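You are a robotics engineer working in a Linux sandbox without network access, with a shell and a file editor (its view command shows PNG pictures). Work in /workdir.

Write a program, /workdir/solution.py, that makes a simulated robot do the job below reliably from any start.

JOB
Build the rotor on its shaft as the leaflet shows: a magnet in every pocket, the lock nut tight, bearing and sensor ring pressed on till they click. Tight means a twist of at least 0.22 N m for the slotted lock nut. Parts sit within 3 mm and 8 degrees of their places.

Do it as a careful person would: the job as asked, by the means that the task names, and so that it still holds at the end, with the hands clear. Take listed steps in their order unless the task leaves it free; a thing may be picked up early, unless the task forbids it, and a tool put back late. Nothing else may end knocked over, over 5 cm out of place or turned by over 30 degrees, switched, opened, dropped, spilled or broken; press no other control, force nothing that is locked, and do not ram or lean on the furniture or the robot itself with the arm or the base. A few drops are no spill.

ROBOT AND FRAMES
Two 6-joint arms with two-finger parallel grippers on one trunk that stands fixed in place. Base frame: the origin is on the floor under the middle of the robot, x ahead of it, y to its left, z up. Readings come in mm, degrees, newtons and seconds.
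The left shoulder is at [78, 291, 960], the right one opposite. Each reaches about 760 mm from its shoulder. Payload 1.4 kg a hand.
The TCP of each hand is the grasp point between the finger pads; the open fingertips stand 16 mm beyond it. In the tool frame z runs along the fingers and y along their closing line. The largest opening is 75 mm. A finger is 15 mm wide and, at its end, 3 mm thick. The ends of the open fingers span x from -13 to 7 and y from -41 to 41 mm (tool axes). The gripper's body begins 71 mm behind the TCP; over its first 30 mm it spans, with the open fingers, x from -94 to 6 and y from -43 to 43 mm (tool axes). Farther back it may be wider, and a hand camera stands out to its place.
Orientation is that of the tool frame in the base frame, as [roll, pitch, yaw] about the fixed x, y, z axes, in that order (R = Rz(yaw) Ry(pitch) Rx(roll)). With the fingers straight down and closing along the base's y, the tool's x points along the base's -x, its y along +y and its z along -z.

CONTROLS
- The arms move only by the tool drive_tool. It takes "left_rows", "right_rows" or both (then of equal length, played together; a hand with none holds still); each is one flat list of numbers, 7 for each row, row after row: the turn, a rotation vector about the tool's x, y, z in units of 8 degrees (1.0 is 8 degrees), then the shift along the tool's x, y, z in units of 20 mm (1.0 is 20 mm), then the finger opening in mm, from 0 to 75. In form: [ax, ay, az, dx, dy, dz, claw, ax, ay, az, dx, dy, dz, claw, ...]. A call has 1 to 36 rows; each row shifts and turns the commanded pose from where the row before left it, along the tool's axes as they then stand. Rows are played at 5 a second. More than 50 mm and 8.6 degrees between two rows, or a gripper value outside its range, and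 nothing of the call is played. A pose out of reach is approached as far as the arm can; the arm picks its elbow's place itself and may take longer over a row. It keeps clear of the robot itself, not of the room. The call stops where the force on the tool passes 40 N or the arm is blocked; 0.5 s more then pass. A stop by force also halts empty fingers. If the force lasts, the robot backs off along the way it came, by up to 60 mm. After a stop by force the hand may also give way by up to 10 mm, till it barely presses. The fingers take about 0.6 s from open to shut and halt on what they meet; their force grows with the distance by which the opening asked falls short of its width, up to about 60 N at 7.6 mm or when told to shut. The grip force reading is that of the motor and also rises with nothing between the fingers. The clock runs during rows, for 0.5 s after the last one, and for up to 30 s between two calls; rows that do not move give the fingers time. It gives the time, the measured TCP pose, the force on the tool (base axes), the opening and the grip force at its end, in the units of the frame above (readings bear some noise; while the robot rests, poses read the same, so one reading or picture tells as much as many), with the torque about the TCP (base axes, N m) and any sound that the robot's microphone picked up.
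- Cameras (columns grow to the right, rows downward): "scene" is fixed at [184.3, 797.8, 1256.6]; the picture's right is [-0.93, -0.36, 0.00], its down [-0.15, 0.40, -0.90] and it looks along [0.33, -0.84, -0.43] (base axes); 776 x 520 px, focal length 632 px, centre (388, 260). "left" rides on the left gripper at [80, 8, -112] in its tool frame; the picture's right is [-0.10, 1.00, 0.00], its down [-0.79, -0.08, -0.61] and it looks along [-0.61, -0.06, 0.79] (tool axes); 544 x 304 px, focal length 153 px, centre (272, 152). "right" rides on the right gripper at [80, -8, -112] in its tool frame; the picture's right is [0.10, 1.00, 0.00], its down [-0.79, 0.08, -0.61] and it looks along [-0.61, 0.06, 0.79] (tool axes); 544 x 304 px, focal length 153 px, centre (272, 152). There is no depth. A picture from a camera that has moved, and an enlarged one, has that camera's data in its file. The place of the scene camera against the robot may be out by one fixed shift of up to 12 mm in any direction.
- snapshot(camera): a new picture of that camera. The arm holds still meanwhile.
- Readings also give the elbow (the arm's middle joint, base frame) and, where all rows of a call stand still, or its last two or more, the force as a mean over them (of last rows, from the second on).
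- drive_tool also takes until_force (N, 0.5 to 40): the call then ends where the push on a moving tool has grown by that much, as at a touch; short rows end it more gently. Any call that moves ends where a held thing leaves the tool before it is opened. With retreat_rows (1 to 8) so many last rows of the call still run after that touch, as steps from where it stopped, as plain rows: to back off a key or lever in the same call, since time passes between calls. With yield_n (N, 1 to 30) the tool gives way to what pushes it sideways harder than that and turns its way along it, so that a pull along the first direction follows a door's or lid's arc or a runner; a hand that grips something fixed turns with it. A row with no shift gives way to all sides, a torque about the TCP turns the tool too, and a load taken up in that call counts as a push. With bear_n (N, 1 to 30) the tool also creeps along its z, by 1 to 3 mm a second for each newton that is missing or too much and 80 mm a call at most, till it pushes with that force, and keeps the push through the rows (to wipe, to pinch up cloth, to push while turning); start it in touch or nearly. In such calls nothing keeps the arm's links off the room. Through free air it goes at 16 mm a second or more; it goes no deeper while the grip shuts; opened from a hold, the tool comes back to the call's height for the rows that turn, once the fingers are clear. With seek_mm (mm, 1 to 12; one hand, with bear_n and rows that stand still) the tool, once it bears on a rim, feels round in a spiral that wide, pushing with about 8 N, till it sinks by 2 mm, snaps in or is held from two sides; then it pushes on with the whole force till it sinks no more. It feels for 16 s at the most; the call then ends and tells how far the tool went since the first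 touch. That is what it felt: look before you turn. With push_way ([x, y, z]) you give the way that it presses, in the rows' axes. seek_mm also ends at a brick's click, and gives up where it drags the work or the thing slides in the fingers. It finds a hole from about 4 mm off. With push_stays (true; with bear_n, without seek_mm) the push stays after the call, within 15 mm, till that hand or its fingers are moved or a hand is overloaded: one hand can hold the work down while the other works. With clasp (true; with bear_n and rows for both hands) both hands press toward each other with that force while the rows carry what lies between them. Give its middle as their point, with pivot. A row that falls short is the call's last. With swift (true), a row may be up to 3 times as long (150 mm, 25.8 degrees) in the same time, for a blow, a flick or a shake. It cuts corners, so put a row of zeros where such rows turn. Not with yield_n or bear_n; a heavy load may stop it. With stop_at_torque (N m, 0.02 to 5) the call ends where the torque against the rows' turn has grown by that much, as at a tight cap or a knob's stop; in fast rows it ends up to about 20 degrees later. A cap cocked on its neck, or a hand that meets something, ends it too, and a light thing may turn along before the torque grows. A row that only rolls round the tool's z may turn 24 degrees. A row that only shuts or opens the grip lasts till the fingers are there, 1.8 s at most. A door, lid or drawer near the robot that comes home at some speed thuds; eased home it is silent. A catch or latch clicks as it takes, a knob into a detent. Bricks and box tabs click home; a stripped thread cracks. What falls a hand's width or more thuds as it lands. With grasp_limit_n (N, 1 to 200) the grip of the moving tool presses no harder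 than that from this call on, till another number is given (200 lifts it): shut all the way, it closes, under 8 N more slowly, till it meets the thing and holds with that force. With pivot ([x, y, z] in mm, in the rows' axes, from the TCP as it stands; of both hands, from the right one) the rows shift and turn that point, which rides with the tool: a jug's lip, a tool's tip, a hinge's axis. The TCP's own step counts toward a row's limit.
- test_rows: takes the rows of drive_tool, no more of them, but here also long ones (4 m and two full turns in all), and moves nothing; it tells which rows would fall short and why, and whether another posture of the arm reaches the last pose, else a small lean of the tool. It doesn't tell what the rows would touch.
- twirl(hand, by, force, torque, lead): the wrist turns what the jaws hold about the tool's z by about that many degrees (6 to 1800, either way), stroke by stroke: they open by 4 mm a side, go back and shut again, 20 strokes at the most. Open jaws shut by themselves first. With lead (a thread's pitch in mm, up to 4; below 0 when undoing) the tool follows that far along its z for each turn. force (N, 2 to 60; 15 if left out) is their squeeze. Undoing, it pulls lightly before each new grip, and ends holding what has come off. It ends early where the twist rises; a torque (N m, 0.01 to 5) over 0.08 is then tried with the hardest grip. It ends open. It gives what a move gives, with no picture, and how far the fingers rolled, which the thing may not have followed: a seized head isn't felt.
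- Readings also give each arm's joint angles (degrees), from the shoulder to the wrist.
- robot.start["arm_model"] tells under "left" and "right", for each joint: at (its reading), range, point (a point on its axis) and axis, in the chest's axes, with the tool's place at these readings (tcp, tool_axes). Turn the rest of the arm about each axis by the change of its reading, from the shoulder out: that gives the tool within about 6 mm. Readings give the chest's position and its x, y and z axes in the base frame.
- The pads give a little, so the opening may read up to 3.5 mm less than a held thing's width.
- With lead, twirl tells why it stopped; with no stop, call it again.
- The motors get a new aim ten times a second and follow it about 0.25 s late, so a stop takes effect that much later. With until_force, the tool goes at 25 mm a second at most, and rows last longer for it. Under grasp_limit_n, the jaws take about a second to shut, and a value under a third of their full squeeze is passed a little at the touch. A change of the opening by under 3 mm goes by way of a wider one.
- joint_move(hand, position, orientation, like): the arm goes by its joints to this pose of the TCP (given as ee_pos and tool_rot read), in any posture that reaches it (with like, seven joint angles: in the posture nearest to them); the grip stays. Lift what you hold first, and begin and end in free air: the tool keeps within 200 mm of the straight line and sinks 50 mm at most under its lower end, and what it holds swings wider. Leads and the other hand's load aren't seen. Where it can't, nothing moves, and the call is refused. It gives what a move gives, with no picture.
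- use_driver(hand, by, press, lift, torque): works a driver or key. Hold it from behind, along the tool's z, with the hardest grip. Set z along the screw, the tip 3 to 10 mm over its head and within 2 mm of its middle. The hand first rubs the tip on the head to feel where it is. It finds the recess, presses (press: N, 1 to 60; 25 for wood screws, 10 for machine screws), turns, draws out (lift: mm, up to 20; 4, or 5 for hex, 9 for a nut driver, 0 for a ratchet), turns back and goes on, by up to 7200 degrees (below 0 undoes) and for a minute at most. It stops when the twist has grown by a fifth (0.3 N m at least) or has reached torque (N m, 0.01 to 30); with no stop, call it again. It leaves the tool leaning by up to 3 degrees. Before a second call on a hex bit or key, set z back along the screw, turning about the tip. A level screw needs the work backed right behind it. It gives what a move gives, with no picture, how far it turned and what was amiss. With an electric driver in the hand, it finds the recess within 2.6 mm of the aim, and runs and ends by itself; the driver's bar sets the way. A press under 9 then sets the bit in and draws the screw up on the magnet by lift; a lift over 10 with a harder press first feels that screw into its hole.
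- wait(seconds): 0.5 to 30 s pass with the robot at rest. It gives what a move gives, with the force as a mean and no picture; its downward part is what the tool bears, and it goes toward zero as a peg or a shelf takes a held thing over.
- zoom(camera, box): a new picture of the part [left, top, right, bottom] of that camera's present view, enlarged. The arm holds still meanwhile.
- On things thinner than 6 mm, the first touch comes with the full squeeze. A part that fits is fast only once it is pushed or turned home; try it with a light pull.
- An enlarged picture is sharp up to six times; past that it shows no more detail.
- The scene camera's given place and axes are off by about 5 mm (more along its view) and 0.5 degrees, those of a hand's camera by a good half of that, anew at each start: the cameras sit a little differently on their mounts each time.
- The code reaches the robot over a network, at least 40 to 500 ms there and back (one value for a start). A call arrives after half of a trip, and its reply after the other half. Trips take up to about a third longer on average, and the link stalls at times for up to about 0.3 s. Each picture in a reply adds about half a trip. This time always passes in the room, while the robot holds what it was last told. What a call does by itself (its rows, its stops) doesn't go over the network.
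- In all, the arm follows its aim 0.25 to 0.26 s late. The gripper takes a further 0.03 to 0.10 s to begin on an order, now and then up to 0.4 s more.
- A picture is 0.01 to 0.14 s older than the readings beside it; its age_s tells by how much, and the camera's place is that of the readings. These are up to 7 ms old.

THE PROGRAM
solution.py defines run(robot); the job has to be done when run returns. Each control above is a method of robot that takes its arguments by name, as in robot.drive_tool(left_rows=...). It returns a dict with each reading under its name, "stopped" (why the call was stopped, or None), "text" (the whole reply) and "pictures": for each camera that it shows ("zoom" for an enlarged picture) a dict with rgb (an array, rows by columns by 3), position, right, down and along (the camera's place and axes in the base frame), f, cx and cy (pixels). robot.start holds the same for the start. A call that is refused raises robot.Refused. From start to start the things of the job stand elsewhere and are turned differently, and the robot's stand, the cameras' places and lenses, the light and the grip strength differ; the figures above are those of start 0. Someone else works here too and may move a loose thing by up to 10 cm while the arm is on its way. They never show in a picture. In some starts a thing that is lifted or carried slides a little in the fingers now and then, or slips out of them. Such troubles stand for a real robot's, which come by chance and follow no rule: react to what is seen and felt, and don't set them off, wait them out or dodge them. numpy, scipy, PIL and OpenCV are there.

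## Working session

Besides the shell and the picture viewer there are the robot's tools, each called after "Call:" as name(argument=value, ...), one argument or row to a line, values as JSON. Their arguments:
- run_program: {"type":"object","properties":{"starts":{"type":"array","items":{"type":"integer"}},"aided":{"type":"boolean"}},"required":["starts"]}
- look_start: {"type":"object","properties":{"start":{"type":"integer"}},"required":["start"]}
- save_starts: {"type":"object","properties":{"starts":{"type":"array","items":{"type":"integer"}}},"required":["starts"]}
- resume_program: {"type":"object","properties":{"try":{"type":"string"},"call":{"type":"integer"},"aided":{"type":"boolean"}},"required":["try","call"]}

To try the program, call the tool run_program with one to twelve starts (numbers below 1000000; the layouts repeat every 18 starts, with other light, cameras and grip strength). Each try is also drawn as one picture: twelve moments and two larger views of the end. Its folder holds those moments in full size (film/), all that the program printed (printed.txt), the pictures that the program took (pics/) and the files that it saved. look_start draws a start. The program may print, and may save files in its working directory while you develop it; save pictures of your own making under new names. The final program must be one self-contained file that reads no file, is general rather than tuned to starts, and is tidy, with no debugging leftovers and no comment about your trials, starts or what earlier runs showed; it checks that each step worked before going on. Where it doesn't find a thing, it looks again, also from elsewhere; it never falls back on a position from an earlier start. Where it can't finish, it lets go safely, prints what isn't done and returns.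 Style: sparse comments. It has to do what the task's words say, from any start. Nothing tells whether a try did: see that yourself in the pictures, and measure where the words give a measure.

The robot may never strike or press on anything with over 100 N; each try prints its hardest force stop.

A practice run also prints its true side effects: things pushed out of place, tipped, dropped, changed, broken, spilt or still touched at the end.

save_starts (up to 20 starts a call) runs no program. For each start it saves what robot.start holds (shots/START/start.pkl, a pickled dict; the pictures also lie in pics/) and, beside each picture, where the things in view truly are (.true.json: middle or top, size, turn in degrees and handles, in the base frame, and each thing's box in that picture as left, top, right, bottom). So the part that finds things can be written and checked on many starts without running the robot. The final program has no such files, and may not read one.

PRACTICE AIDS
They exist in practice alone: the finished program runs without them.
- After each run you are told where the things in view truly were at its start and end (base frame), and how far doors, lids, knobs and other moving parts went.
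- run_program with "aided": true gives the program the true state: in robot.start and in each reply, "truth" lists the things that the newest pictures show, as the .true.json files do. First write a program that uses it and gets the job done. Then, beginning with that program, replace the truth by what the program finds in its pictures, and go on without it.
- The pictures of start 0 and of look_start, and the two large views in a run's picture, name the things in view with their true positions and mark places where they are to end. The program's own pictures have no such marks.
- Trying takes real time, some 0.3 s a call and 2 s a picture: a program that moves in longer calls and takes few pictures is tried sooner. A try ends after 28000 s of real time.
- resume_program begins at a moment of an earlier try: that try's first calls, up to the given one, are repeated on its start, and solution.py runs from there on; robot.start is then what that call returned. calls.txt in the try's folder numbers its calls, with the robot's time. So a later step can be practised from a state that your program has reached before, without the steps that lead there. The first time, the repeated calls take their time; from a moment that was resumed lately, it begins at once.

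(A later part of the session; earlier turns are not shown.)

```bash
cd /workdir && cat src/f_job.py
```

```text
# ---------------------------------------------------------------- the bench

NEEDED = {"tray": 2, "stack": 2, "disc": 2, "bearing": 1, "ring": 1, "nut": 1}
LEAST_SCORE = {"ring": 0.5, "tray": 0.8, "magnet": 0.52}


class Part:
    def __init__(self, kind, pose):
        self.kind, self.pose = kind, pose
        self.shape = FIXTURE if kind == "fixture" else SHAPES[kind]
        self.built, self.lost = kind == "fixture", False
        self.tray, self.slot = None, None
        self.empty = list(range(6)) if kind == "stack" else []
        self.tried = []

    @property
    def middle(self):
        return apply(self.pose, UP * self.shape.height / 2)

    @property
    def spot(self):
        return self.middle[:2]

    @property
    def askew(self):
        return tilt_of(self.pose) > 5

    def lose(self):
        self.lost, self.tray = True, None

    def outer_points(self):
        return apply(self.pose, self.shape.cloud()[::7])


def levelled(M, z=TABLE):
    return upright(M[0, 3], M[1, 3], z, yaw_of(M))


def zoom_box(view, points, most=6.0):
    uv = view.project(points)
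    low, high = uv.min(0), uv.max(0)
    half = view.size / 2 * np.clip(((high - low) / view.size).max(), 1 / most, 1)
    middle = np.clip((low + high) / 2, half, view.size - half)
    return [float(x) for x in (*(middle - half), *(middle + half))]


def padded(points, pad):
    return np.vstack([points + pad * d for d in np.vstack([np.eye(3), -np.eye(3)])])


class Bench:
    """What stands where, and the two arms that work on it."""

    def __init__(self, robot):
        self.robot = robot
        self.arms = {side: Arm(robot, side) for side in SHOULDER}
        self.arms["left"].other, self.arms["right"].other = self.arms["right"], self.arms["left"]
        self.lens = {name: View(picture) for name, picture in robot.start["pictures"].items()}
        u, _, vt = np.linalg.svd(self.lens["scene"].camera[:3, :3])
        self.lens["scene"].camera[:3, :3] = u @ vt
        self.parts, self.fixture, self.leaflet, self.table = [], None, None, None

    def all(self, kind, built=False):
        return [p for p in self.parts if p.kind == kind and p.built == built]

    def standing(self):
        held = [arm.held for arm in self.arms.values()]
        return [p for p in self.parts if p not in held and not p.lost]

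    def off_table(self, spots):
        return (spots @ self.table[:, :2].T + self.table[:, 2]).max(-1)

    # ---- looking

    def look(self, camera, points=None, most=6.0):
        """A picture from this camera, enlarged on the given points."""
        lens, arm = self.lens[camera], self.arms.get(camera)
        if arm:
            lens.camera = arm.pose @ arm.mount
        if points is None:
            picture = self.robot.snapshot(camera=camera)["pictures"][camera]
        else:
            picture = self.robot.zoom(camera=camera, box=zoom_box(lens, points, most))["pictures"]["zoom"]
        view = View(picture, lens.camera.copy())
        if arm:
            view.blockers.append((HandShape(arm.width), arm.pose))
        for other in self.arms.values():
            if other is not arm:
                view.blockers += other.blockers()
        if self.leaflet is not None:
            view.blockers.append((Leaflet(), self.leaflet))
        return view

    def blockers(self, *but):
        return [(p.shape, p.pose) for p in self.parts if p not in but and not p.lost]

    def identify(self, camera, kind, spot):
        """Takes a close look at a place, and gives the pose if a thing of this kind lies there."""
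        part = Part(kind, upright(*spot, TABLE))
        variants, symmetry = turns(part.shape.symmetry, 6), part.shape.symmetry
        if kind == "magnet":
            variants = [V @ frame(UP * height / 2) @ base @ frame(-MAGNET_MIDDLE)
                        for V in turns(symmetry, 10) for base, height in zip(LYING, MAGNET_SIZE)]
        view = self.look(camera, padded(part.outer_points(), 25), 6 if kind == "magnet" else 4)
        sigma = [25, 25, 3 if self.leaflet is not None else 10, 1, 1, 10] if kind != "magnet" else [5] * 6
        fit = locate(view, part.shape, part.pose, sigma, 16, variants, self.blockers(), 6)
        whole = len(part.shape.edges(apply(inv(fit.pose), view.camera[:3, 3])))
        if fit.score < LEAST_SCORE.get(kind, 0.62) or fit.count < (0.85 if kind == "tray" else 0.6) * whole:
            return None
        if kind == "nut" and locate(view, SHAPES["bearing"], fit.pose, sigma, 4).score > fit.score:
            return None
        others = [p for p in self.standing() if p.kind != "magnet"]
        return None if any(norm(p.spot - fit.pose[:2, 3]) < p.shape.radius + 8 for p in others) else fit.pose

    def search(self, camera, kind, view):
        """The poses of things of this kind that the camera shows and that are not known yet."""
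        for spot in candidates(view, tint_map(view), kind, 25 if kind == "magnet" else 5):
            if view.blocked(np.array([[*spot, TABLE + LOOKS[kind][3]]]), view.blockers + self.blockers()).any():
                continue
            if any(norm(p.spot - spot) < (12 if p.kind == "magnet" else 25) for p in self.standing()):
                continue
            pose = self.identify(camera, kind, spot)
            if pose is not None:
                yield pose

    def missing(self):
        return [kind for kind, n in NEEDED.items() if sum(p.kind == kind for p in self.parts) < n]

    def viewpoints(self):
        """Moves the arms from one lookout to the next, giving the camera that has a new view."""
        yield "scene"
        for x, y, z, yaw in ((330, 200, 1010, -25), (330, 380, 1010, 20), (480, 200, 960, 0), (430, 60, 990, -10),
                             (470, 380, 940, -45)):
            for side, sign in (("left", 1), ("right", -1)):
                arm = self.arms[side]
                q = arm.solve(frame((x, y * sign, z), leaning(yaw * sign, 0 if x < 400 else 15)))
                if margin(q) > 2 and not arm.held:
                    self.travel(arm, q, 0)
                    yield side
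            yield "scene"

    def survey(self):
        for arm in self.arms.values():
            arm.jump(self.park_joints(arm))
            arm.settle()
        for camera in self.viewpoints():
            pose = next(self.search(camera, "fixture", self.look(camera)), None)
            if pose is not None:
                break
        else:
            raise Trouble("the fixture was not found")
        self.fixture = Part("fixture", pose)
        self.parts = [self.fixture]
        views = self.calibrate()
        views.append(self.look("scene"))
        self.leaflet, _ = find_leaflet([(view, tint_map(view)) for view in views])
        self.table = find_table(views)
        note("TABLE", GRID[self.off_table(GRID) < 0].min(0), GRID[self.off_table(GRID) < 0].max(0))
        for camera in self.viewpoints():
            view = self.look(camera)
            for kind in self.missing():
                for pose in self.search(camera, kind, view):
                    self.parts.append(Part(kind, levelled(pose)))
                    if kind not in self.missing():
                        break
            if not self.missing():
                break
        else:
            raise Trouble("not found: " + ", ".join(self.missing()))
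        for tray in self.all("tray"):
            for slot in TRAY_SLOTS:
                magnet = Part("magnet", tray.pose @ slot)
                magnet.tray, magnet.slot = tray, slot
                self.parts.append(magnet)

    # ---- calibration

    def calibrate_mount(self, arm):
        """Finds the camera's place on the hand from the sight of the open fingers."""
        hand = HandShape(arm.width)
        view = self.look(arm.side, padded(apply(arm.pose, [(0, -50, 16), (0, 50, 16), (0, 0, -35)]), 8), 3)
        view.blockers = []
        fit = locate(view, hand, arm.pose, [5, 5, 5, 0.4, 0.4, 0.4], 12)
        if fit.score > 0.7:
            arm.mount = inv(fit.pose) @ view.camera
        return fit.score > 0.7

    def lookouts(self, arm):
        centre = self.fixture.pose[:3, 3]
        out = bearing_from(arm.side, centre)
        for turn, lean, z, near in ((0, 0, 990, 230), (50, 15, 950, 90), (75, 25, 960, 70), (0, 40, 935, 70),
                                    (-70, 25, 960, 70), (-35, 10, 945, 110), (15, 5, 900, 180)):
            for back in range(near, 300, 15):
                p = centre - rot_z(out + turn / 2)[:, 0] * back
                q = arm.solve(frame((p[0], p[1], z), leaning(out + turn, lean)))
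                if margin(q) > 3:
                    yield q
                    break

    def calibrate(self):
        """Fits each arm's joint errors, and the fixture's pose, to views of the fixture."""
        sightings, close_views, wide_views = [], [], []
        first = self.fixture.pose[:3, 3].copy()
        self.fixture.pose = levelled(self.fixture.pose)
        tilts = [twist([0, 0, 0, a, b, 0]) for a in (-4, -2, 0, 2, 4) for b in (-4, -2, 0, 2, 4)]
        for arm in self.arms.values():
            arm.fingers(75)
            calibrated = False
            for k, q in enumerate(list(self.lookouts(arm))):
                self.travel(arm, q)
                calibrated = calibrated or self.calibrate_mount(arm)
                if k == 0:
                    wide_views.append((arm, arm.joints, self.look(arm.side)))
                pad = 50 if k < 2 else 20
                view = self.look(arm.side, padded(self.fixture.outer_points(), pad), 3)
                fit = locate(view, FIXTURE, self.fixture.pose, [20, 20, 20, 4, 4, 10], pad + 10, turns(90, 6))
                fit = locate(view, FIXTURE, fit.pose, [20, 20, 20, 4, 4, 10], 8, tilts, keep=4)
                if fit.score > 0.65 and calibrated:
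                    sightings.append((arm, arm.joints, inv(arm.pose) @ fit.pose))
                    close_views.append((view, fit.pose))
                    self.adjust(sightings, first[:2])
            if sum(s[0] is arm for s in sightings) < 3:
                raise Trouble(f"the {arm.side} camera gets no clear view of the fixture")
        self.fixture.pose = self.fixture.pose @ upright(0, 0, 0, self.key_turn(close_views))
        self.park(arm)
        view = self.look("scene", padded(self.fixture.outer_points(), 30), 4)
        fit = locate(view, FIXTURE, self.fixture.pose, [12, 12, 12, 0.5, 0.5, 0.5], 25)
        if fit.score > 0.65 and fit.count > 150:
            self.lens["scene"].camera[:3, 3] += (self.fixture.pose - fit.pose)[:3, 3]
        for arm, q, view in wide_views:
            view.camera = arm.pose_at(q) @ arm.mount
        return [view for _, _, view in wide_views]

    def adjust(self, sightings, rough_spot):
        arms = list(self.arms.values())

        def misfit(x):
            errors = dict(zip(arms, x[3:].reshape(2, -1)))
            rows = [(x[:2] - rough_spot) / 15] + [e / ERROR_SPREAD for e in errors.values()]
            rows += [(arm.pose_at(FINGERS_DOWN, e) - forward(arm.side, FINGERS_DOWN))[:3, 3] / 3 for arm, e in errors.items()]
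            for arm, q, seen in sightings:
                d = untwist(inv(upright(x[0], x[1], TABLE, x[2])) @ arm.pose_at(q, errors[arm]) @ seen)
                d = np.r_[d[:5], wrap(d[5], 90)] / [0.6, 0.6, 0.5, 0.15, 0.15, 0.2]
                rows.append(d / (1 + d * d / 9) ** 0.25)
            return np.concatenate(rows)

        start = np.r_[self.fixture.spot, yaw_of(self.fixture.pose), arms[0].errors, arms[1].errors]
        x = least_squares(misfit, start, x_scale="jac", max_nfev=10).x
        self.fixture.pose = upright(x[0], x[1], TABLE, x[2])
        arms[0].errors, arms[1].errors = x[3:].reshape(2, -1)
        note("CAL", x[:3], arms[0].errors[[0, 1, 2, 3, 4, 5, 18, 19, 20]], arms[1].errors[[0, 1, 2, 3, 4, 5, 18, 19, 20]])

    def key_turn(self, close_views):
        """Which of the four gaps between the bolts the shaft's black key faces."""
        darkness = {turn: [0.4] for turn in (0, 90, 180, 270)}
        key = np.array([(10.2, 0, z) for z in range(60, 106, 5)])
        for view, seen in close_views:
            base = apply(seen, circle(33, 14)[:, :3])
            light = np.median(view.sample(view.rgb, view.project(base)))
            for turn, marks in darkness.items():
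                M = seen @ upright(0, 0, 0, turn - 90 * round(wrap(yaw_of(seen) - yaw_of(self.fixture.pose)) / 90))
                P = apply(M, key)
                P = P[~view.blocked(P, view.blockers + [(Cylinder(8.7, 38, 116), M)], 0.6)]
                if len(P) > 3:
                    marks.append(np.mean(view.sample(view.rgb, view.project(P)).mean(1) < 0.4 * light))
        return max(darkness, key=lambda turn: np.mean(darkness[turn]))

    # ---- getting about

    def obstacles(self, *but):
        clouds = [apply(p.pose, p.shape.cloud()) for p in self.standing() if p not in but]
        if self.leaflet is not None:
            rim = [LEAFLET_SLOPE * t + [0, s * LEAFLET_HALF, 0] for s in (-1, 1) for t in range(0, 306, 8)]
            clouds.append(apply(self.leaflet, rim))
        return np.vstack(clouds) if clouds else np.zeros((0, 3))

    def floor(self, spot):
        """The height of whatever is uppermost at this spot."""
        cloud = self.obstacles()
        return cloud[norm(cloud[:, :2] - spot, axis=1) < 4.5, 2].max(initial=TABLE)

    def clearance(self, M, width, cloud, load=None):
        """Room between the hand at this pose and the things; the hand's body counts as 5 mm larger."""
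        hand = HandShape(width)
        P = apply(inv(M), cloud)
        P = P[(abs(P - [0, 0, -85]) < [130, 90, 145]).all(1)]
        room = [25.0, room_to_stand(M)]
        if len(P):
            room += [hull.distance(P - shift).min() for hull, shift in hand.pieces]
            room += [hull.distance(P).min() - 5 for hull, _ in hand.body]
        corners = apply(M, hand.corners())
        room.append(corners[-32:, 2].min() - TABLE - 2)
        if load is not None:
            carried = apply(M, load)
            corners = np.vstack([corners, carried])
            if len(P):
                room.append(norm(P[:, None] - load[None], axis=2).min() - 5)
        if self.leaflet is not None:
            room.append(Leaflet.face.distance(apply(inv(self.leaflet), corners)).min() - 3)
        return min(room)

    def park_joints(self, arm):
        return PARK + [35 if arm.side == "left" else -35, 0, 0, 0, 0, 0]

    def parked(self, arm):
        return abs(arm.joints - self.park_joints(arm)).max() < 6

    def park(self, arm):
        if not self.parked(arm):
            self.follow_route(arm, self.park_joints(arm))

    def travel(self, arm, goal, opening=None):
        """Takes the arm through free air to these joint angles, with the other one out of the way."""
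        if margin(goal) < -2:
            raise Trouble("a pose is out of reach")
        for other in self.arms.values():
            if other is not arm:
                self.park(other)
        self.follow_route(arm, goal, opening)

    def follow_route(self, arm, goal, opening=None):
        def lifted(q, z):
            p = arm.pose_at(q)[:3, 3] - SHOULDER[arm.side]
            return q - [0, max(0.0, math.degrees((z - SHOULDER[arm.side][2] - p[2]) / norm(p))), 0, 0, 0, 0]

        def drawn_in(q):
            return np.r_[q[0], PARK[1:4], q[4:]]

        start, cloud = arm.joints, self.obstacles()
        load = apply(arm.grip, arm.held.shape.cloud()[::23]) if arm.held else None
        widths = arm.width, arm.width if opening is None else opening

        def room(q, share):
            M = arm.pose_at(q)
            rooms = [self.clearance(M, width, cloud, load) for width in {widths[int(share > k)] for k in (0.25, 0.75)}]
            return min(*rooms, M[2, 3] - TABLE - 35)

        routes = [[goal]] + [[lifted(start, z), lifted(goal, z), goal] for z in (860, 950, 1010)]
        routes += [[lifted(start, z), drawn_in(start), drawn_in(goal), lifted(goal, z), goal] for z in (950, 0)]
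        ends, best = (room(start, 0), room(goal, 1)), None
        for route in routes:
            path = [q for a, b in itertools.pairwise([start] + route)
                    for q in np.linspace(a, b, int(abs((b - a) * [1, 1, 0.7, 0.5, 0.4, 0.3]).max() / 1.5) + 2)[1:]]
            places = np.array([forward(arm.side, q)[:3, 3] for q in [start] + path])
            gone = np.cumsum(norm(np.diff(places, axis=0), axis=1))
            wanted = np.minimum(20, np.minimum(ends[0] + 0.15 * gone, ends[1] + 0.15 * (gone[-1] - gone))) - 2
            spare = min(room(q, share) - w for q, share, w in zip(path, gone / (gone[-1] + 1e-6), wanted))
            if best is None or spare > best[0]:
                best = spare, path
            if spare >= 0:
                break
        try:
            arm.follow(best[1], opening=opening)
        except Stopped:
            arm.jump(lifted(arm.q, 960))
            arm.settle()
            raise
        if not arm.held:
            with contextlib.suppress(self.robot.Refused):
                arm.jump(arm.aim)
```

```bash
cd /workdir && cat src/g_pick.py src/h_build.py
```

```text
# ---------------------------------------------------------------- picking up and setting down

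# height, setback and aside place the fingertips' corner, from the middle of the part's foot
Grip = collections.namedtuple("Grip", "width opening height setback squeeze weight aside", defaults=[0.0])
Way = collections.namedtuple("Way", "cost arm lean grip heading")
Plan = collections.namedtuple("Plan", "cost pick put stage")

GRIPS = {"disc": Grip(58.0, 75, 1.8, 2.0, 40, 1.5), "stack": Grip(58.0, 75, 14.0, 2.0, 60, 3.6),
         "nut": Grip(30.0, 44, 3.2, 3.0, 60, 0.4), "bearing": Grip(32.0, 46, 2.5, 3.0, 60, 0.4),
         "ring": Grip(34.0, 48, 2.5, 3.0, 60, 0.1), "magnet": Grip(16.6, 27, 14.5, 1.2, 60, 0.1)}
FACE_GRIP = Grip(4.6, 16, 14.5, 4.0, 60, 0.1)
GRIP_ANGLES = {"disc": (10, 360), "stack": (10, 360), "magnet": (90, 180)}  # step and period
LEANS = range(5, 56, 5)
HOVER = 50.0
RELAY_COST = 14.0
FINGER_CORNER = np.array([FINGER_EDGE, 0, FINGER_TIP])


def hand_on(grip, lean):
    """The tool's pose on an upright part whose x is along the hand's heading."""
    R = leaning(0, lean)
    return frame([-grip.setback, grip.aside, grip.height] - R @ FINGER_CORNER, R)


def facing(pose, way):
    return upright(*pose[:3, 3], way.heading)


def hand_at(pose, way):
    return facing(pose, way) @ hand_on(way.grip, way.lean)


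def squared(grip):
    """A magnet's pose in the hand once the pads have pressed its sides square to them."""
    k = np.argmax(abs(grip[1, :3]))
    R = rot(np.degrees(np.cross(grip[:3, k], [0, np.sign(grip[1, k]), 0]))) @ grip[:3, :3]
    return frame(apply(grip, MAGNET_MIDDLE) * [1, 0, 1], R) @ frame(-MAGNET_MIDDLE)


def charged(ways, extra):
    return {key: way._replace(cost=way.cost + extra(way)) for key, way in ways.items()}


def repeats(way, tried):
    """A charge for ways that resemble those that came to nothing."""
    return sum(4.0 for t in tried if t.arm is way.arm and abs(t.lean - way.lean) < 8 and abs(wrap(t.heading - way.heading)) < 20)


def paired(ways_out, ways_in, weight=2.0):
    """The cheapest pair of ways that hold the part alike, or None."""
    plans = [Plan(ways_out[k].cost + weight * ways_in[k].cost, ways_out[k], ways_in[k], None)
             for k in ways_out if k in ways_in]
    return min(plans, key=lambda p: p.cost, default=None)


class Picker(Bench):

    def strain(self, arm, M, heading, rise):
        """How awkward this tool pose is, up to rise mm above it; infinite if out of reach."""
        aside = wrap(heading - bearing_from(arm.side, M[:3, 3]))
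        qs = [None] if abs(aside) > 115 else [arm.solve(raised(M, dz)) for dz in (0, rise)]
        spare = min(map(margin, qs))
        if spare < 3 or room_to_stand(M) < 3:
            return math.inf
        return (aside / 55) ** 2 + max(0.0, 10 - spare) ** 2 / 15 + (max(0.0, 52 - min(q[2] for q in qs)) / 7) ** 2

    def crowding(self, M, width, cloud, least):
        room = min(self.clearance(raised(M, dz), width, cloud) for dz in (0, 12, 30))
        return math.inf if room < least else max(0.0, least + 7 - room) ** 2 / 12

    def ways(self, kind, pose, cloud, rise=HOVER, stance=None, known=None):
        """The best way to hold a part at this pose, for each arm, lean and angle between hand and part.

        stance(facing, grip) gives the part's pose, the fingers' opening and the least room, if not the usual ones.
        """
        step, period = GRIP_ANGLES.get(kind, (10, 10))
        best, known = {}, {} if known is None else known
        for angle, lean in itertools.product(range(0, 360, step), LEANS):
            grip = FACE_GRIP if kind == "magnet" and angle % 180 else GRIPS[kind]
            heading = yaw_of(pose) + angle
            name = grip, round(heading) % 360, lean
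            if name not in known:
                at = upright(*pose[:3, 3], heading)
                at, width, least = stance(at, grip) if stance else (at, grip.opening, 1.0)
                M = at @ hand_on(grip, lean)
                costs = np.array([self.strain(arm, M, heading, rise) for arm in self.arms.values()])
                if costs.min() < math.inf:
                    crowding = self.crowding(M, width, cloud, least)
                    if crowding == math.inf and not stance:
                        grip = grip._replace(opening=grip.width + 6)
                        crowding = 6 + 3 * self.crowding(M, grip.opening, cloud, -2.5)
                    costs += crowding + (max(0, lean - 30) / 14) ** 2
                known[name] = grip, costs
            grip, costs = known[name]
            for arm, cost in zip(self.arms.values(), costs):
                key = arm, lean, angle % period
                if cost < (best[key].cost if key in best else math.inf):
                    best[key] = Way(cost, arm, lean, grip, heading)
        return best

    def ways_out(self, part):
        return charged(self.ways(part.kind, part.pose, self.obstacles(part)), lambda way: repeats(way, part.tried))

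    def free_spots(self, part):
        """Clear places well inside the table's edge, some within reach of both arms."""
        view = self.look("scene")
        view.blockers += self.blockers()
        strays = cv2.erode((bareness(view) < 0).astype(np.uint8), np.ones((3, 3), np.uint8)) > 0
        spots = lattice(range(300, 600, 15), range(-450, 451, 15))
        spots = spots[self.off_table(spots) < -60]
        room = cKDTree(np.vstack([self.obstacles(part)[:, :2], GRID[strays & (self.off_table(GRID) < -15)]])).query(spots)[0]
        wanted = 35 + GRIPS[part.kind].opening / 2
        anchors = [(400, y) for y in (0, 110, -110, 280, -280)]
        return [spots[np.argmin(norm(spots - a, axis=1) + 20 * (wanted - room).clip(0))] for a in anchors]

    def plan(self, part, ways_in):
        """How to hold the part for its goal: at once, or after setting it down elsewhere."""
        ways_out = self.ways_out(part)
        best = paired(ways_out, ways_in)
        if best and best.cost < RELAY_COST + 2 * min(way.cost for way in ways_in.values()):
            return best
        cloud = self.obstacles(part)
        for spot in self.free_spots(part):
            known = {}
            for yaw in range(0, GRIP_ANGLES.get(part.kind, (10, 10))[1], 10):
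                stage = upright(*spot, TABLE, yaw)
                ways = self.ways(part.kind, stage, cloud, known=known)
                first, second = paired(ways_out, ways, 1), paired(ways, ways_in)
                cost = first.cost + second.cost + RELAY_COST if first and second else math.inf
                if cost < (best.cost if best else math.inf):
                    best = Plan(cost, first.pick, first.put, stage)
        if best is None:
            raise Trouble(f"a {part.kind} lies where no hand can take it")
        return best

    def sight_tray(self, view, tray, span):
        """A groove in the tray's sides looks like its rim, so the fit is tried again from poses round it."""
        sigma, blockers = [span, span, 3, 0.7, 0.7, span / 2], self.blockers(tray)
        first = locate(view, SLOTTED_TRAY, tray.pose, sigma, span, turns(12, 4) if span > 8 else None, blockers)
        fit = max((refine([view], SLOTTED_TRAY, first.pose @ frame(d), tray.pose, sigma, blockers, (7, 5, 3, 2, 2))
                   for d in lattice((-5, 0, 5), (-5, 0, 5), [0])), key=lambda f: f.score)
        return fit.pose if fit.score > 0.58 and fit.count > 50 else None

    def move_tray(self, tray, pose):
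        tray.pose = pose
        for magnet in self.parts:
            if magnet.tray is tray:
                magnet.pose = pose @ magnet.slot

    def sight(self, arm, part, span=14.0):
        """Measures a resting part from this hand; a magnet on a tray is measured by its tray."""
        if part.tray:
            pose = self.sight_tray(self.look(arm.side, padded(part.tray.outer_points(), span)), part.tray, span)
            if pose is not None:
                self.move_tray(part.tray, pose)
            return pose is not None
        view = self.look(arm.side, padded(part.outer_points(), span + 4), 5)
        variants = turns(part.shape.symmetry, 6) if span > 8 and part.kind != "magnet" else None
        sigma = spread(part.pose, span, 0.7 if part.kind == "magnet" else 1.5, 0.5, 4)
        fit = locate(view, part.shape, part.pose, sigma, span, variants, self.blockers(part), 6)
        if fit.score < LEAST_SCORE.get(part.kind, 0.62) - 0.07 or fit.count < 40:
            return False
        part.pose = fit.pose if part.askew else levelled(fit.pose, fit.pose[2, 3])
        return True

    def approach(self, part, way):
        """Brings the open hand over the part and measures it; gives the way as it now lies, or None if it has moved."""
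        arm, planned = way.arm, part.pose
        self.travel(arm, arm.solve(raised(hand_at(planned, way), HOVER)), way.grip.opening)
        if not self.sight(arm, part):
            part.tried.append(way)
            (part.tray or part).lose()
            raise Trouble(f"a {part.kind} is not where it was")
        turn = yaw_of(part.pose @ inv(planned)) if part.kind in GRIP_ANGLES and not part.askew else 0
        if abs(turn) < 6 and norm((part.pose - planned)[:2, 3]) < 10:
            return way._replace(heading=way.heading + turn)

    def fetch(self, part, ways_in):
        """Gets a part into a hand so that it suits one of the ways to put it in; gives that way."""
        for _ in range(6):
            plan = self.plan(part, ways_in)
            note("PLAN", part.kind, plan.cost, plan.pick.arm.side, plan.pick[2], plan.pick.grip.width, plan.pick.heading,
                 plan.put.heading, plan.stage is not None and plan.stage[:2, 3])
            way = self.approach(part, plan.pick)
            if way:
                self.grab(part, way)
                if plan.stage is None:
                    return plan.put
                self.set_down(way.arm, facing(plan.stage, plan.put))
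        raise Trouble(f"a {part.kind} could not be picked up")

    def steer(self, arm, goal, point, within):
        """Brings the tool to the goal, judged at a point in the tool's axes, mostly with the wrist alone."""
        for _ in range(4):
            miss = apply(goal, point) - apply(arm.pose, point)
            turn = rotvec(goal[:3, :3] @ arm.pose[:3, :3].T)
            if norm(miss[:2]) < within and abs(miss[2]) < max(within, 0.8) and norm(turn) < 2:
                return
            if norm(miss[:2]) > 4 or abs(miss[2]) > 4 or norm(turn) > 2:
                arm.move(goal, 8)
            else:
                arm.trim(point, miss, turn[2])

    def headroom(self, p):
        """How far a thing at this place has to rise to be clear of its support and of the shaft."""
        near = self.fixture and norm(p[:2] - self.fixture.spot) < 45
        return max(35.0, TABLE + SHAFT_TOP + 14 - p[2] if near else 0.0)

    def grab(self, part, way):
        """From above the part, closes the fingers on it and lifts it."""
        arm, grip = way.arm, way.grip
        above = part.outer_points()[:, 2].max() - part.pose[2, 3] - grip.height + 5
        arm.move(raised(hand_at(part.pose, way), above))
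        if not part.tray:
            self.sight(arm, part, 6)
        goal = hand_at(part.pose, way)
        if grip.opening < grip.width + 10:
            self.steer(arm, raised(goal, above), FINGER_CORNER, 0.8)
        arm.move(raised(goal, 1.5), 8)
        self.steer(arm, goal, FINGER_CORNER, 1.2)
        arm.fingers(0, grip.squeeze)
        note("width", arm.width)
        if not max(0.8, grip.width - (3 if part.kind == "magnet" else 5)) < arm.width < grip.width + 1.5:
            part.tried.append(way)
            part.lose()
            raise Trouble(f"the fingers missed a {part.kind}")
        if part.tray and way.lean <= 35:
            self.sight(arm, part, 5)
        arm.held, arm.grip, arm.weight = part, inv(arm.pose) @ part.pose, grip.weight
        part.tray, part.tried = None, []
        if part.kind == "magnet":
            arm.grip = squared(arm.grip)
        else:
            arm.grip[1, 3] = 0
        arm.rise(self.headroom(part.pose[:3, 3]))
        self.check_hold(arm, span=6)

    def check_hold(self, arm, view=None, span=2.5):
        """Measures how the held part sits in the fingers."""
        part = arm.held
        part.pose = arm.pose @ arm.grip
        view = view or self.look(arm.side, padded(part.outer_points(), 10), 5)
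        if part.kind == "magnet":
            return part.askew or self.check_slide(arm, view)
        sigma = [1, 1, span, 1.5, 1.5, 0.1 if part.kind == "disc" else 1.5] if not part.askew else [2, 2, span, 6, 6, 2]
        fit = locate(view, part.shape, part.pose, sigma, span, None, self.blockers(part))
        if fit.score < 0.5:
            return False
        part.pose, arm.grip = fit.pose, inv(arm.pose) @ fit.pose
        return True

    def check_slide(self, arm, view):
        """A magnet's mirror faces tell little more than how far it has slid along its length."""
        magnet = arm.held
        slides = [frame((0, 0, dz)) for dz in (0, -2, -4, -6, -8, 2)]
        fit = locate(view, magnet.shape, magnet.pose, [0.3, 0.3, 1.5, 0.3, 0.3, 0.3], 1, slides, self.blockers(magnet), 6)
        slide = (inv(magnet.pose) @ fit.pose)[2, 3]
        if fit.score > 0.5 and abs(slide) > 1.5:
            arm.grip = arm.grip @ frame((0, 0, slide))
        return fit.score > 0.5

    def set_down(self, arm, place, base=None):
        """Rests the held part at this place, whose x is the hand's heading: on its foot, or on another base."""
        def foot():
            return headed(arm.grip if base is None else arm.grip @ base)

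        self.travel(arm, arm.solve(raised(place, 30) @ inv(foot())))
        self.check_hold(arm, span=6)
        arm.move(raised(place, 3) @ inv(foot()), 8)
        for _ in range(3):
            height = (arm.pose @ foot())[2, 3] - TABLE
            if height > -0.3:
                arm.lower(foot()[:3, 3], height + 1.5)
        rest = levelled(arm.pose @ foot()) @ inv(foot()) @ arm.grip
        self.let_go(arm, arm.width + 14).pose = rest
        arm.rise(35)

    def let_go(self, arm, opening):
        part = arm.unload()
        arm.send([arm.rest()] * 5, [0.0] * 2 + [min(float(opening), 75.0)] * 3)
        return part


# ---------------------------------------------------------------- discs and stacks

COLLAR = 51.0
KEY_TOP = 113.0
LEDGES = [SHAFT_TOP, 142.0, 131.0, 116.0, KEY_TOP]
SLACK = {"disc": 3.0, "stack": 3.0, "nut": 2.5, "bearing": 1.3, "ring": 0.7}


class Builder(Picker):

    def built(self):
        return [p for p in self.parts if p.built]

    def top_stack(self):
        return max(self.all("stack", True), key=lambda p: p.pose[2, 3])

    def top(self):
        """Height above the table at which the next part will sit."""
        return COLLAR + sum(p.shape.height for p in self.built() if p.kind in ("disc", "stack"))

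    def drop(self, way):
        """How far above its seat a part must be let go for the hand to clear the shaft's end."""
        room = 72 / math.cos(math.radians(way.lean)) + way.grip.height - 3
        return max(0.0, SHAFT_TOP - self.top() - room)

    def ways_onto_shaft(self, kind):
        seat = self.fixture.pose @ frame((0, 0, self.top()))
        ways = self.ways(kind, seat, self.obstacles(*self.built()), SHAFT_TOP + 16 - self.top())
        return charged(ways, lambda way: (min(0, way.lean - 25) / 20) ** 2 + (self.drop(way) / 17) ** 2)

    def see_shaft(self, arm, part=None):
        """The fixture's pose as this hand sees it now; a held part is measured in the same picture."""
        shape, top = FIXTURE, self.top()
        points = circle(48, 14, step=20)[:, :3]
        capped = top > KEY_TOP and not (part and part.kind == "disc")
        if capped:
            body = Cylinder(29, COLLAR, top)
            shape = Shape([FIXTURE.fixed, circle(29, top, step=2), circle(29, top - 8, step=2)],
                          FIXTURE.solids + [body], FIXTURE.round_solids + [body])
            points = np.vstack([circle(29, top - 14, step=15)[:, :3], [0, 0, SHAFT_TOP]])
        points = apply(self.fixture.pose, points)
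        if arm.held:
            arm.held.pose = arm.pose @ arm.grip
        if arm.held or part:
            points = np.vstack([points, (arm.held or part).outer_points()])
        view = self.look(arm.side, padded(points, 5))
        if arm.held:
            self.check_hold(arm, view, 6)
        covered = [p for p in self.built() if capped and p.kind in ("disc", "stack", "magnet")]
        fit = locate(view, shape, self.fixture.pose, [3, 3, 2, 0.3, 0.3, 0.5], 6, None, self.blockers(self.fixture, *covered))
        return (fit.pose if fit.score > 0.5 else self.fixture.pose), view

    def measure(self, arm, part):
        """How high a part that was let go sits on the shaft, and the fixture's pose as seen with it."""
        F, view = self.see_shaft(arm, part)
        prior, sigma = F @ inv(self.fixture.pose) @ part.pose, [0.5, 0.5, 4, 0.4, 0.4, 5]
        fit = locate(view, part.shape, prior, sigma, 4, turns(90, 6) if part.kind == "nut" else None, self.blockers(part), 6)
        if fit.score < 0.45:
            return None, F
        part.pose = self.fixture.pose @ inv(F) @ fit.pose
        return (inv(F) @ fit.pose)[2, 3], F

    def thread_on(self, arm, until):
        """Works the held part down over the shaft's steps, to below this height; gives the fixture's pose for it."""
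        kind, foot = arm.held.kind, arm.grip[:3, 3]
        turn = upright(0, 0, 0, 0 if kind in GRIP_ANGLES else yaw_of(inv(self.fixture.pose) @ arm.pose @ arm.grip))
        twists, pushes = itertools.cycle([-5, 5, -10, 10]), itertools.cycle([2.5, 4.5, 7.0])
        for k in range(24):
            F = self.see_shaft(arm)[0] @ turn
            at = inv(F) @ arm.held.pose
            height, off = at[2, 3], at[:3, 3] * [1, 1, 0]
            note("at", untwist(at))
            if height < until:
                return F @ upright(0, 0, 0, yaw_of(at))
            resting = min(abs(height - z) for z in LEDGES) < 1.0
            if height > SHAFT_TOP + 1 and k < 4 and (norm(off) > SLACK[kind] or tilt_of(at) > 2):
                self.steer(arm, F @ frame((0, 0, SHAFT_TOP + 4)) @ inv(arm.grip), foot, SLACK[kind] / 2)
            elif resting and height < KEY_TOP + 1:
                arm.move(F @ upright(0, 0, KEY_TOP - 7, next(twists)) @ inv(arm.grip), 2)
            elif resting:
                push = F[:3, :3] @ (-off * (1 + next(pushes) / max(norm(off), 0.3)) - 6 * UP)
                arm.follow([arm.joints + arm.step_for(foot, push)], 1.5, learn=False)
            elif kind == "ring":
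                arm.lower(foot, height - until + 3)
            else:
                below = max(until - 4, next(z for z in (137, 123, 106) if z < height - 3))
                arm.move(F @ frame((0, 0, below)) @ inv(arm.grip), 5, learn=False)
        raise Trouble(f"a {kind} does not go down the shaft")

    def add_keyed(self, kind):
        ways_in = self.ways_onto_shaft(kind)
        plans = {p: paired(self.ways_out(p), ways_in) for p in self.all(kind)}
        part = min(plans, key=lambda p: plans[p].cost if plans[p] else math.inf)
        way = self.fetch(part, ways_in)
        arm, seat = way.arm, self.top()
        self.travel(arm, arm.solve(self.fixture.pose @ frame((0, 0, SHAFT_TOP + 16)) @ inv(arm.grip)))
        F = self.thread_on(arm, max(KEY_TOP - 4, seat + 1))
        arm.move(F @ frame((0, 0, seat + self.drop(way))) @ inv(arm.grip), 8, learn=False)
        self.let_go(arm, 75)
        part.pose, part.built = self.fixture.pose @ frame((0, 0, seat)), True
        arm.rise(25)
        height, _ = self.measure(arm, part)
        note("SEAT", seat, height)
        if height is None or height > seat + 1.8:
            part.built = False
            part.lose()
            raise Trouble(f"a {kind} is not seen on its seat")
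        part.pose = self.fixture.pose @ frame((0, 0, seat))
```

```bash
cd /workdir && cat src/i_magnets.py src/j_nut.py src/l_run.py
```

```text
# ---------------------------------------------------------------- magnets

TIPPED = rot_y(8)  # a magnet enters with its leading edge lowest
ENTRY_AIMS = [(-3.4, 0), (-3.4, 0), (-3.8, 0.5), (-3.8, -0.5), (-2.2, 0), (-4.8, 0), (-3.4, 1.0), (-3.4, -1.0)]
POCKET_TOP = Shape([outline(rectangle(-2.5, 2.5, -8.5, 8.5), 0, 0, 0.9, 1.0)], [])


def leading_edge(grip):
    return np.array([(MAGNET_SIZE[:2].sum() - grip.width) / 2, 0.0, 0.0])


def tipped_at(mouth, grip, x, y=0.0):
    return mouth @ frame(leading_edge(grip) + [x, y, 0], TIPPED) @ frame(-leading_edge(grip))


def mouth_of(stack_pose, k):
    return stack_pose @ upright(0, 0, SHAPES["stack"].height, POCKET_ANGLES[k]) @ frame((POCKET_RADIUS, 0, 0))


class MagnetFitter(Builder):

    def ways_into_pocket(self, mouth):
        def stance(at, grip):
            return tipped_at(raised(at, -6), grip, -0.5), grip.width + (4 if grip is FACE_GRIP else 0), -0.6

        ways = self.ways("magnet", mouth, self.obstacles(), 30, stance)
        return charged(ways, lambda way: (min(0, way.lean - 25) / 20) ** 2 + repeats(way, self.top_stack().tried))

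    def next_magnet(self, stack, pockets):
        """The magnet and pocket to do next, such that the later ones are left with suitable magnets too."""
        mouths = [mouth_of(stack.pose, k) for k in pockets]
        if self.all("stack"):
            mouths += [raised(mouth_of(stack.pose, k), stack.shape.height) for k in range(6)]
        magnets = self.all("magnet")
        ways_out, ways_in = [self.ways_out(m) for m in magnets], [self.ways_into_pocket(m) for m in mouths]
        plans = [[paired(out, into) for out in ways_out] for into in ways_in]
        costs = np.array([[plan.cost if plan else 60 for plan in row] for row in plans])
        pairs = [(i, j) for i, j in zip(*linear_sum_assignment(costs)) if i < len(pockets)]
        i, j = min(pairs, key=lambda p: costs[p] + (20 if plans[p[0]][p[1]] and self.parked(plans[p[0]][p[1]].pick.arm) else 0))
        return magnets[j], pockets[i], ways_in[i]

    def add_magnet(self):
        stack = self.top_stack()
        magnet, k, ways_in = self.next_magnet(stack, stack.empty)
        way = self.fetch(magnet, ways_in)
        self.insert(way, facing(mouth_of(stack.pose, k), way))
        magnet.pose = raised(mouth_of(stack.pose, k), -MAGNET_SIZE[2])
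        if not self.filled(way.arm, stack, k):
            magnet.lose()
            raise Trouble("a magnet missed its pocket")
        self.note_filled(magnet, stack, k)

    def note_filled(self, magnet, stack, k):
        magnet.pose, magnet.built = raised(mouth_of(stack.pose, k), -MAGNET_SIZE[2]), True
        stack.empty.remove(k)

    def filled(self, arm, stack, k):
        """Whether a magnet's light top lies flush in this pocket."""
        inside = np.array([(x, y, 0) for x in (-1, 0, 1) for y in range(-6, 7, 2)])
        for q in [None] + list(self.lookouts(arm))[::-1]:
            if q is not None:
                self.travel(arm, q)
            eye = self.lens[arm.side]
            eye.camera, blockers = arm.pose @ arm.mount, [(FIXTURE, self.fixture.pose), (HandShape(arm.width), arm.pose)]
            if eye.blocked(apply(mouth_of(stack.pose, k), inside), blockers, 1.5).mean() > 0.3:
                continue
            view = self.look(arm.side, padded(stack.outer_points(), 8))
            fit = locate(view, stack.shape, stack.pose, [5, 5, 5, 0.5, 0.5, 2], 6, None, blockers)
            if fit.score < 0.5:
                continue
            mouth = mouth_of(fit.pose, k)
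            light, face = (np.median(view.sample(view.rgb, view.project(P[~view.blocked(P, blockers)])))
                           for P in (apply(mouth, inside), apply(fit.pose, circle(26.8, 26)[:, :3])))
            top = refine([view], POCKET_TOP, mouth, mouth, [0.4, 0.4, 0.4, 0.3, 0.3, 1.5], blockers, (3, 2, 2))
            note("filled", light / face, top.score)
            return light > 0.6 * face and top.score > 0.5
        raise Trouble("a pocket cannot be seen")

    def see_pocket(self, arm, mouth):
        """The pocket's mouth as this hand sees it now."""
        stack, magnet = self.top_stack(), arm.held
        magnet.pose = arm.pose @ arm.grip
        view = self.look(arm.side, padded(np.vstack([magnet.outer_points(), stack.outer_points()]), 3))
        fit = locate(view, stack.shape, stack.pose, [5, 5, 5, 0.5, 0.5, 2], 6, None, self.blockers(stack))
        if fit.score < 0.45:
            raise Trouble("the stack is not seen under the magnet")
        return fit.pose @ inv(stack.pose) @ mouth

    def insert(self, way, mouth):
        arm, tried = way.arm, self.top_stack().tried
        tried.append(way)
        self.travel(arm, arm.solve(raised(tipped_at(mouth, way.grip, -3), 22) @ inv(arm.facing)))
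        self.check_hold(arm)
        seen = self.see_pocket(arm, mouth)
        for aim in ENTRY_AIMS:
            seen = self.enter(way, mouth, seen, aim)
            depth = -apply(inv(seen) @ arm.pose @ arm.facing, leading_edge(way.grip))[2]
            note(" seen", untwist(inv(seen) @ arm.pose @ arm.facing))
            if depth > 3:
                break
            arm.follow([arm.joints + arm.step_for(arm.grip[:3, 3], UP * (4 + depth))], 4)
        else:
            raise Trouble("a magnet does not go into its pocket")
        tried.pop()
        self.let_go(arm, way.grip.width + 6)
        arm.rise(28)

    def enter(self, way, mouth, seen, aim):
        """Lands the held magnet's leading edge in the pocket and drags it in; gives the mouth as last seen."""
        arm = way.arm
        edge = apply(arm.facing, leading_edge(way.grip))

        def at():
            return apply(inv(seen) @ arm.pose, edge) - leading_edge(way.grip)

        def above(height):
            return frame(-arm.drift(edge)[0] * height) @ tipped_at(seen, way.grip, *aim) @ inv(arm.facing)

        arm.move(above(7), 8)
        seen = self.see_pocket(arm, mouth)
        note(" hover", at())
        for _ in range(5):
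            height = at()[2]
            miss = apply(above(np.clip(height, 2.5, 8)), edge) - apply(arm.pose, edge)
            turn = -yaw_of(inv(seen) @ arm.pose @ arm.facing)
            if (abs(miss @ seen[:3, :2]) < [1.5, 0.5]).all() and abs(turn) < 1.5 and height > 0.7:
                break
            arm.trim(edge, miss, turn)
            note(" trim", at())
        for _ in range(3):
            if at()[2] > 0.3:
                arm.lower(edge, at()[2] + 2.5)
        note(" touch", at())
        for reach in (0.5, 3.5, 7.0):
            x, y, z = at()
            steps = [arm.step_for(edge, seen[:3, :3] @ [reach - x, -y, depth - z]) for depth in (min(z, 0) - 3, -11)]
            arm.follow(arm.joints + steps, 2, abs(steps[-1]) > 0.01, learn=False)
            note(" drag", at())
            if at()[2] < -4.5 or at()[0] > -1:
                break
        return self.see_pocket(arm, mouth)


# ---------------------------------------------------------------- lock nut, bearing and sensor ring

THREAD_START = 124.5
TURNING_GRIP = GRIPS["nut"]._replace(height=4.5)
TIGHT = 0.55  # N m as read from the motors, well clear of their friction
SEATS = {"bearing": 131.7, "ring": 143.3}


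class Finisher(MagnetFitter):
    tight = False

    def sweep(self, arm, lean, rise=12):
        """The widest range of headings through which this hand can turn the nut clockwise."""
        cloud, runs = self.obstacles(*self.built()), [[]]
        out = bearing_from(arm.side, self.fixture.spot)
        for heading in out + np.arange(90, -91, -5):
            M = upright(*self.fixture.spot, TABLE + self.top(), heading) @ hand_on(TURNING_GRIP, lean)
            qs = [arm.solve(raised(M, dz)) for dz in (0, rise)]
            if min(map(margin, qs)) > 4 and min(q[2] for q in qs) > 47 and self.clearance(M, 44, cloud) > 3:
                runs[-1].append(heading)
            else:
                runs.append([])
        run = max(runs, key=len)
        return (run[0], run[-1]) if run else (out, out)

    def ways_onto_end(self, kind, height):
        seat = self.fixture.pose @ frame((0, 0, height))
        ways = self.ways(kind, seat, self.obstacles(*self.built()), SHAFT_TOP + 16 - height)
        return {key: way for key, way in ways.items() if way.lean <= 40}

    def bring_over_shaft(self, way):
        arm = way.arm
        self.travel(arm, arm.solve(raised(facing(self.fixture.pose, way), SHAFT_TOP + 12) @ inv(arm.facing)))

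    def swing(self, way, F, height, first, last):
        """Takes the fingers round the shaft's axis from one heading to another."""
        arm = way.arm
        path = [arm.solve(upright(*F[:2, 3], F[2, 3] + height, heading) @ hand_on(TURNING_GRIP, way.lean))
                for heading in np.linspace(first, last, int(abs(first - last) / 5) + 2)]
        arm.follow([q for q in path if q is not None], learn=False, ease=0.2)

    def turning_way(self):
        ways = [Way(0, arm, lean, TURNING_GRIP, 0) for arm in self.arms.values() for lean in range(15, 41, 5)]
        return max(ways, key=lambda way: -np.diff(self.sweep(way.arm, way.lean))[0] - 1.5 * abs(way.lean - 25))

    def start_nut(self):
        """Sets the nut on its thread and gives it a first turn."""
        nut = self.all("nut")[0]
        ways = self.ways_onto_end("nut", THREAD_START)
        sweeps = {key: self.sweep(way.arm, way.lean, 45) for key, way in ways.items()}
        ways = {key: way._replace(cost=way.cost + ((way.lean - 25) / 15) ** 2) for key, way in ways.items()
                if sweeps[key][0] - sweeps[key][1] >= 40}
        way = self.fetch(nut, ways)
        first, last = self.sweep(way.arm, way.lean, 45)
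        first = min(first, (first + last) / 2 + 30)
        self.bring_over_shaft(way._replace(heading=first))
        F = self.thread_on(way.arm, THREAD_START + 1.5)
        self.swing(way, F, THREAD_START - 4.5, first, last)
        self.let_go(way.arm, TURNING_GRIP.opening)
        nut.pose, nut.built = self.fixture.pose @ frame((0, 0, THREAD_START)), True
        way.arm.rise(40)

    def stroke(self, way, F, height, steps):
        """Turns the gripped nut from heading to heading; tells where it ended and whether the nut is tight."""
        arm, twists = way.arm, []
        for a, b in itertools.pairwise(steps):
            with contextlib.suppress(Stopped):
                self.swing(way, F, height - 0.5, a, b)
            twists.append(arm.torque)
            note("torque", arm.torque, arm.width)
            if arm.width < 24:
                break
            if twists[-1] > TIGHT or (len(twists) > 2 and min(twists[-3:]) > 0.7 * TIGHT):
                arm.ease()
                return b, True
        return b, False

    def tighten_nut(self):
        """Runs the nut down with a light grip, and then turns it in short steps till the twist is high."""
        nut, way = self.all("nut", True)[0], self.turning_way()
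        arm, (first, last) = way.arm, self.sweep(way.arm, way.lean)
        note("TURN", arm.side, way.lean, first, last)
        end = (first + last) / 2
        start = upright(*nut.pose[:3, 3], end) @ hand_on(TURNING_GRIP, way.lean)
        self.travel(arm, arm.solve(raised(start, 40)), TURNING_GRIP.opening)
        height, F = self.measure(arm, nut)
        arm.move(F @ inv(self.fixture.pose) @ start)
        for _ in range(int(3000 / (first - last)) + 3):
            self.swing(way, F, height or THREAD_START, end, first)
            height, F = self.measure(arm, nut)
            note("NUT", height)
            if height is None:
                raise Trouble("the nut is not seen on its thread")
            near = height - self.top() < (first - last) / 360 + 0.5
            arm.fingers(0, 60 if near else 14)
            steps = np.linspace(first, last, math.ceil((first - last) / 20) + 1 if near else 2)
            end, tight = self.stroke(way, F, height, steps)
            arm.fingers(TURNING_GRIP.opening)
            if tight:
                height, _ = self.measure(arm, nut)
                note("NUT", height)
                arm.rise(45)
                self.tight = height is not None and height < self.top() + 1.2
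                if self.tight:
                    return
                break
        raise Trouble("the nut does not come tight")

    def press_on(self, kind):
        part, seat = self.all(kind)[0], SEATS[kind]
        ways = charged(self.ways_onto_end(kind, seat), lambda way: ((way.lean - 15) / 12) ** 2)
        way = self.fetch(part, ways)
        arm = way.arm
        self.bring_over_shaft(way)
        arm.clicked = False
        self.thread_on(arm, seat + 6)
        for force in (13, 18, 25, 32):
            arm.press(arm.grip[:3, 3], force)
            note("PRESSED", force, arm.clicked)
            if arm.clicked:
                break
        self.let_go(arm, way.grip.opening)
        height, _ = self.measure(arm, part)
        note("SEAT", height)
        arm.rise(35)
        if not arm.clicked and (height is None or height > seat + 0.8):
            part.lose()
            raise Trouble(f"the {kind} does not click home")
        part.pose, part.built = self.fixture.pose @ frame((0, 0, seat)), True


# ---------------------------------------------------------------- the job

class Job(Tidier):

    def steps_left(self):
        """What remains to be done, in the leaflet's order, as name and action."""
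        discs, stacks = len(self.all("disc", True)), self.all("stack", True)
        empty = [len(stack.empty) for stack in sorted(stacks, key=lambda p: p.pose[2, 3])] + [6, 6]
        steps = [("lower disc", discs < 1, lambda: self.add_keyed("disc")),
                 ("lower stack", len(stacks) < 1, lambda: self.add_keyed("stack")),
                 (f"{empty[0]} lower magnets", empty[0], self.add_magnet),
                 ("upper stack", len(stacks) < 2, lambda: self.add_keyed("stack")),
                 (f"{empty[1]} upper magnets", empty[1], self.add_magnet),
                 ("upper disc", discs < 2, lambda: self.add_keyed("disc")),
                 ("lock nut", not self.all("nut", True), self.start_nut),
                 ("tightening the nut", not self.tight, self.tighten_nut),
                 ("bearing", not self.all("bearing", True), lambda: self.press_on("bearing")),
                 ("sensor ring", not self.all("ring", True), lambda: self.press_on("ring"))]
        return [(name, action) for name, left, action in steps if left]

    def build(self):
        troubles = 0
        while self.steps_left():
            try:
                if troubles:
                    self.tidy()
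                if len(self.built()) == 1:
                    self.clear_early()
                for name, action in self.steps_left()[:1]:
                    note("STEP", name)
                    action()
                troubles = 0
            except (Trouble, self.robot.Refused) as trouble:
                note("TROUBLE", trouble)
                troubles += 1
                if troubles > 9:
                    raise

    def withdraw(self):
        try:
            self.free_hands()
            if self.fixture:
                arm = min(self.arms.values(), key=self.parked)
                self.travel(arm, next(self.lookouts(arm), self.park_joints(arm)))
        except (Trouble, self.robot.Refused) as trouble:
            print("While withdrawing:", trouble)


def run(robot):
    job = Job(robot)
    try:
        job.survey()
        job.build()
    except (Trouble, robot.Refused) as trouble:
        print("Stopped:", trouble)
    job.withdraw()
    left = [name for name, _ in job.steps_left()]
    print("Not done: " + ", ".join(left) if left else "The rotor is built.")
```

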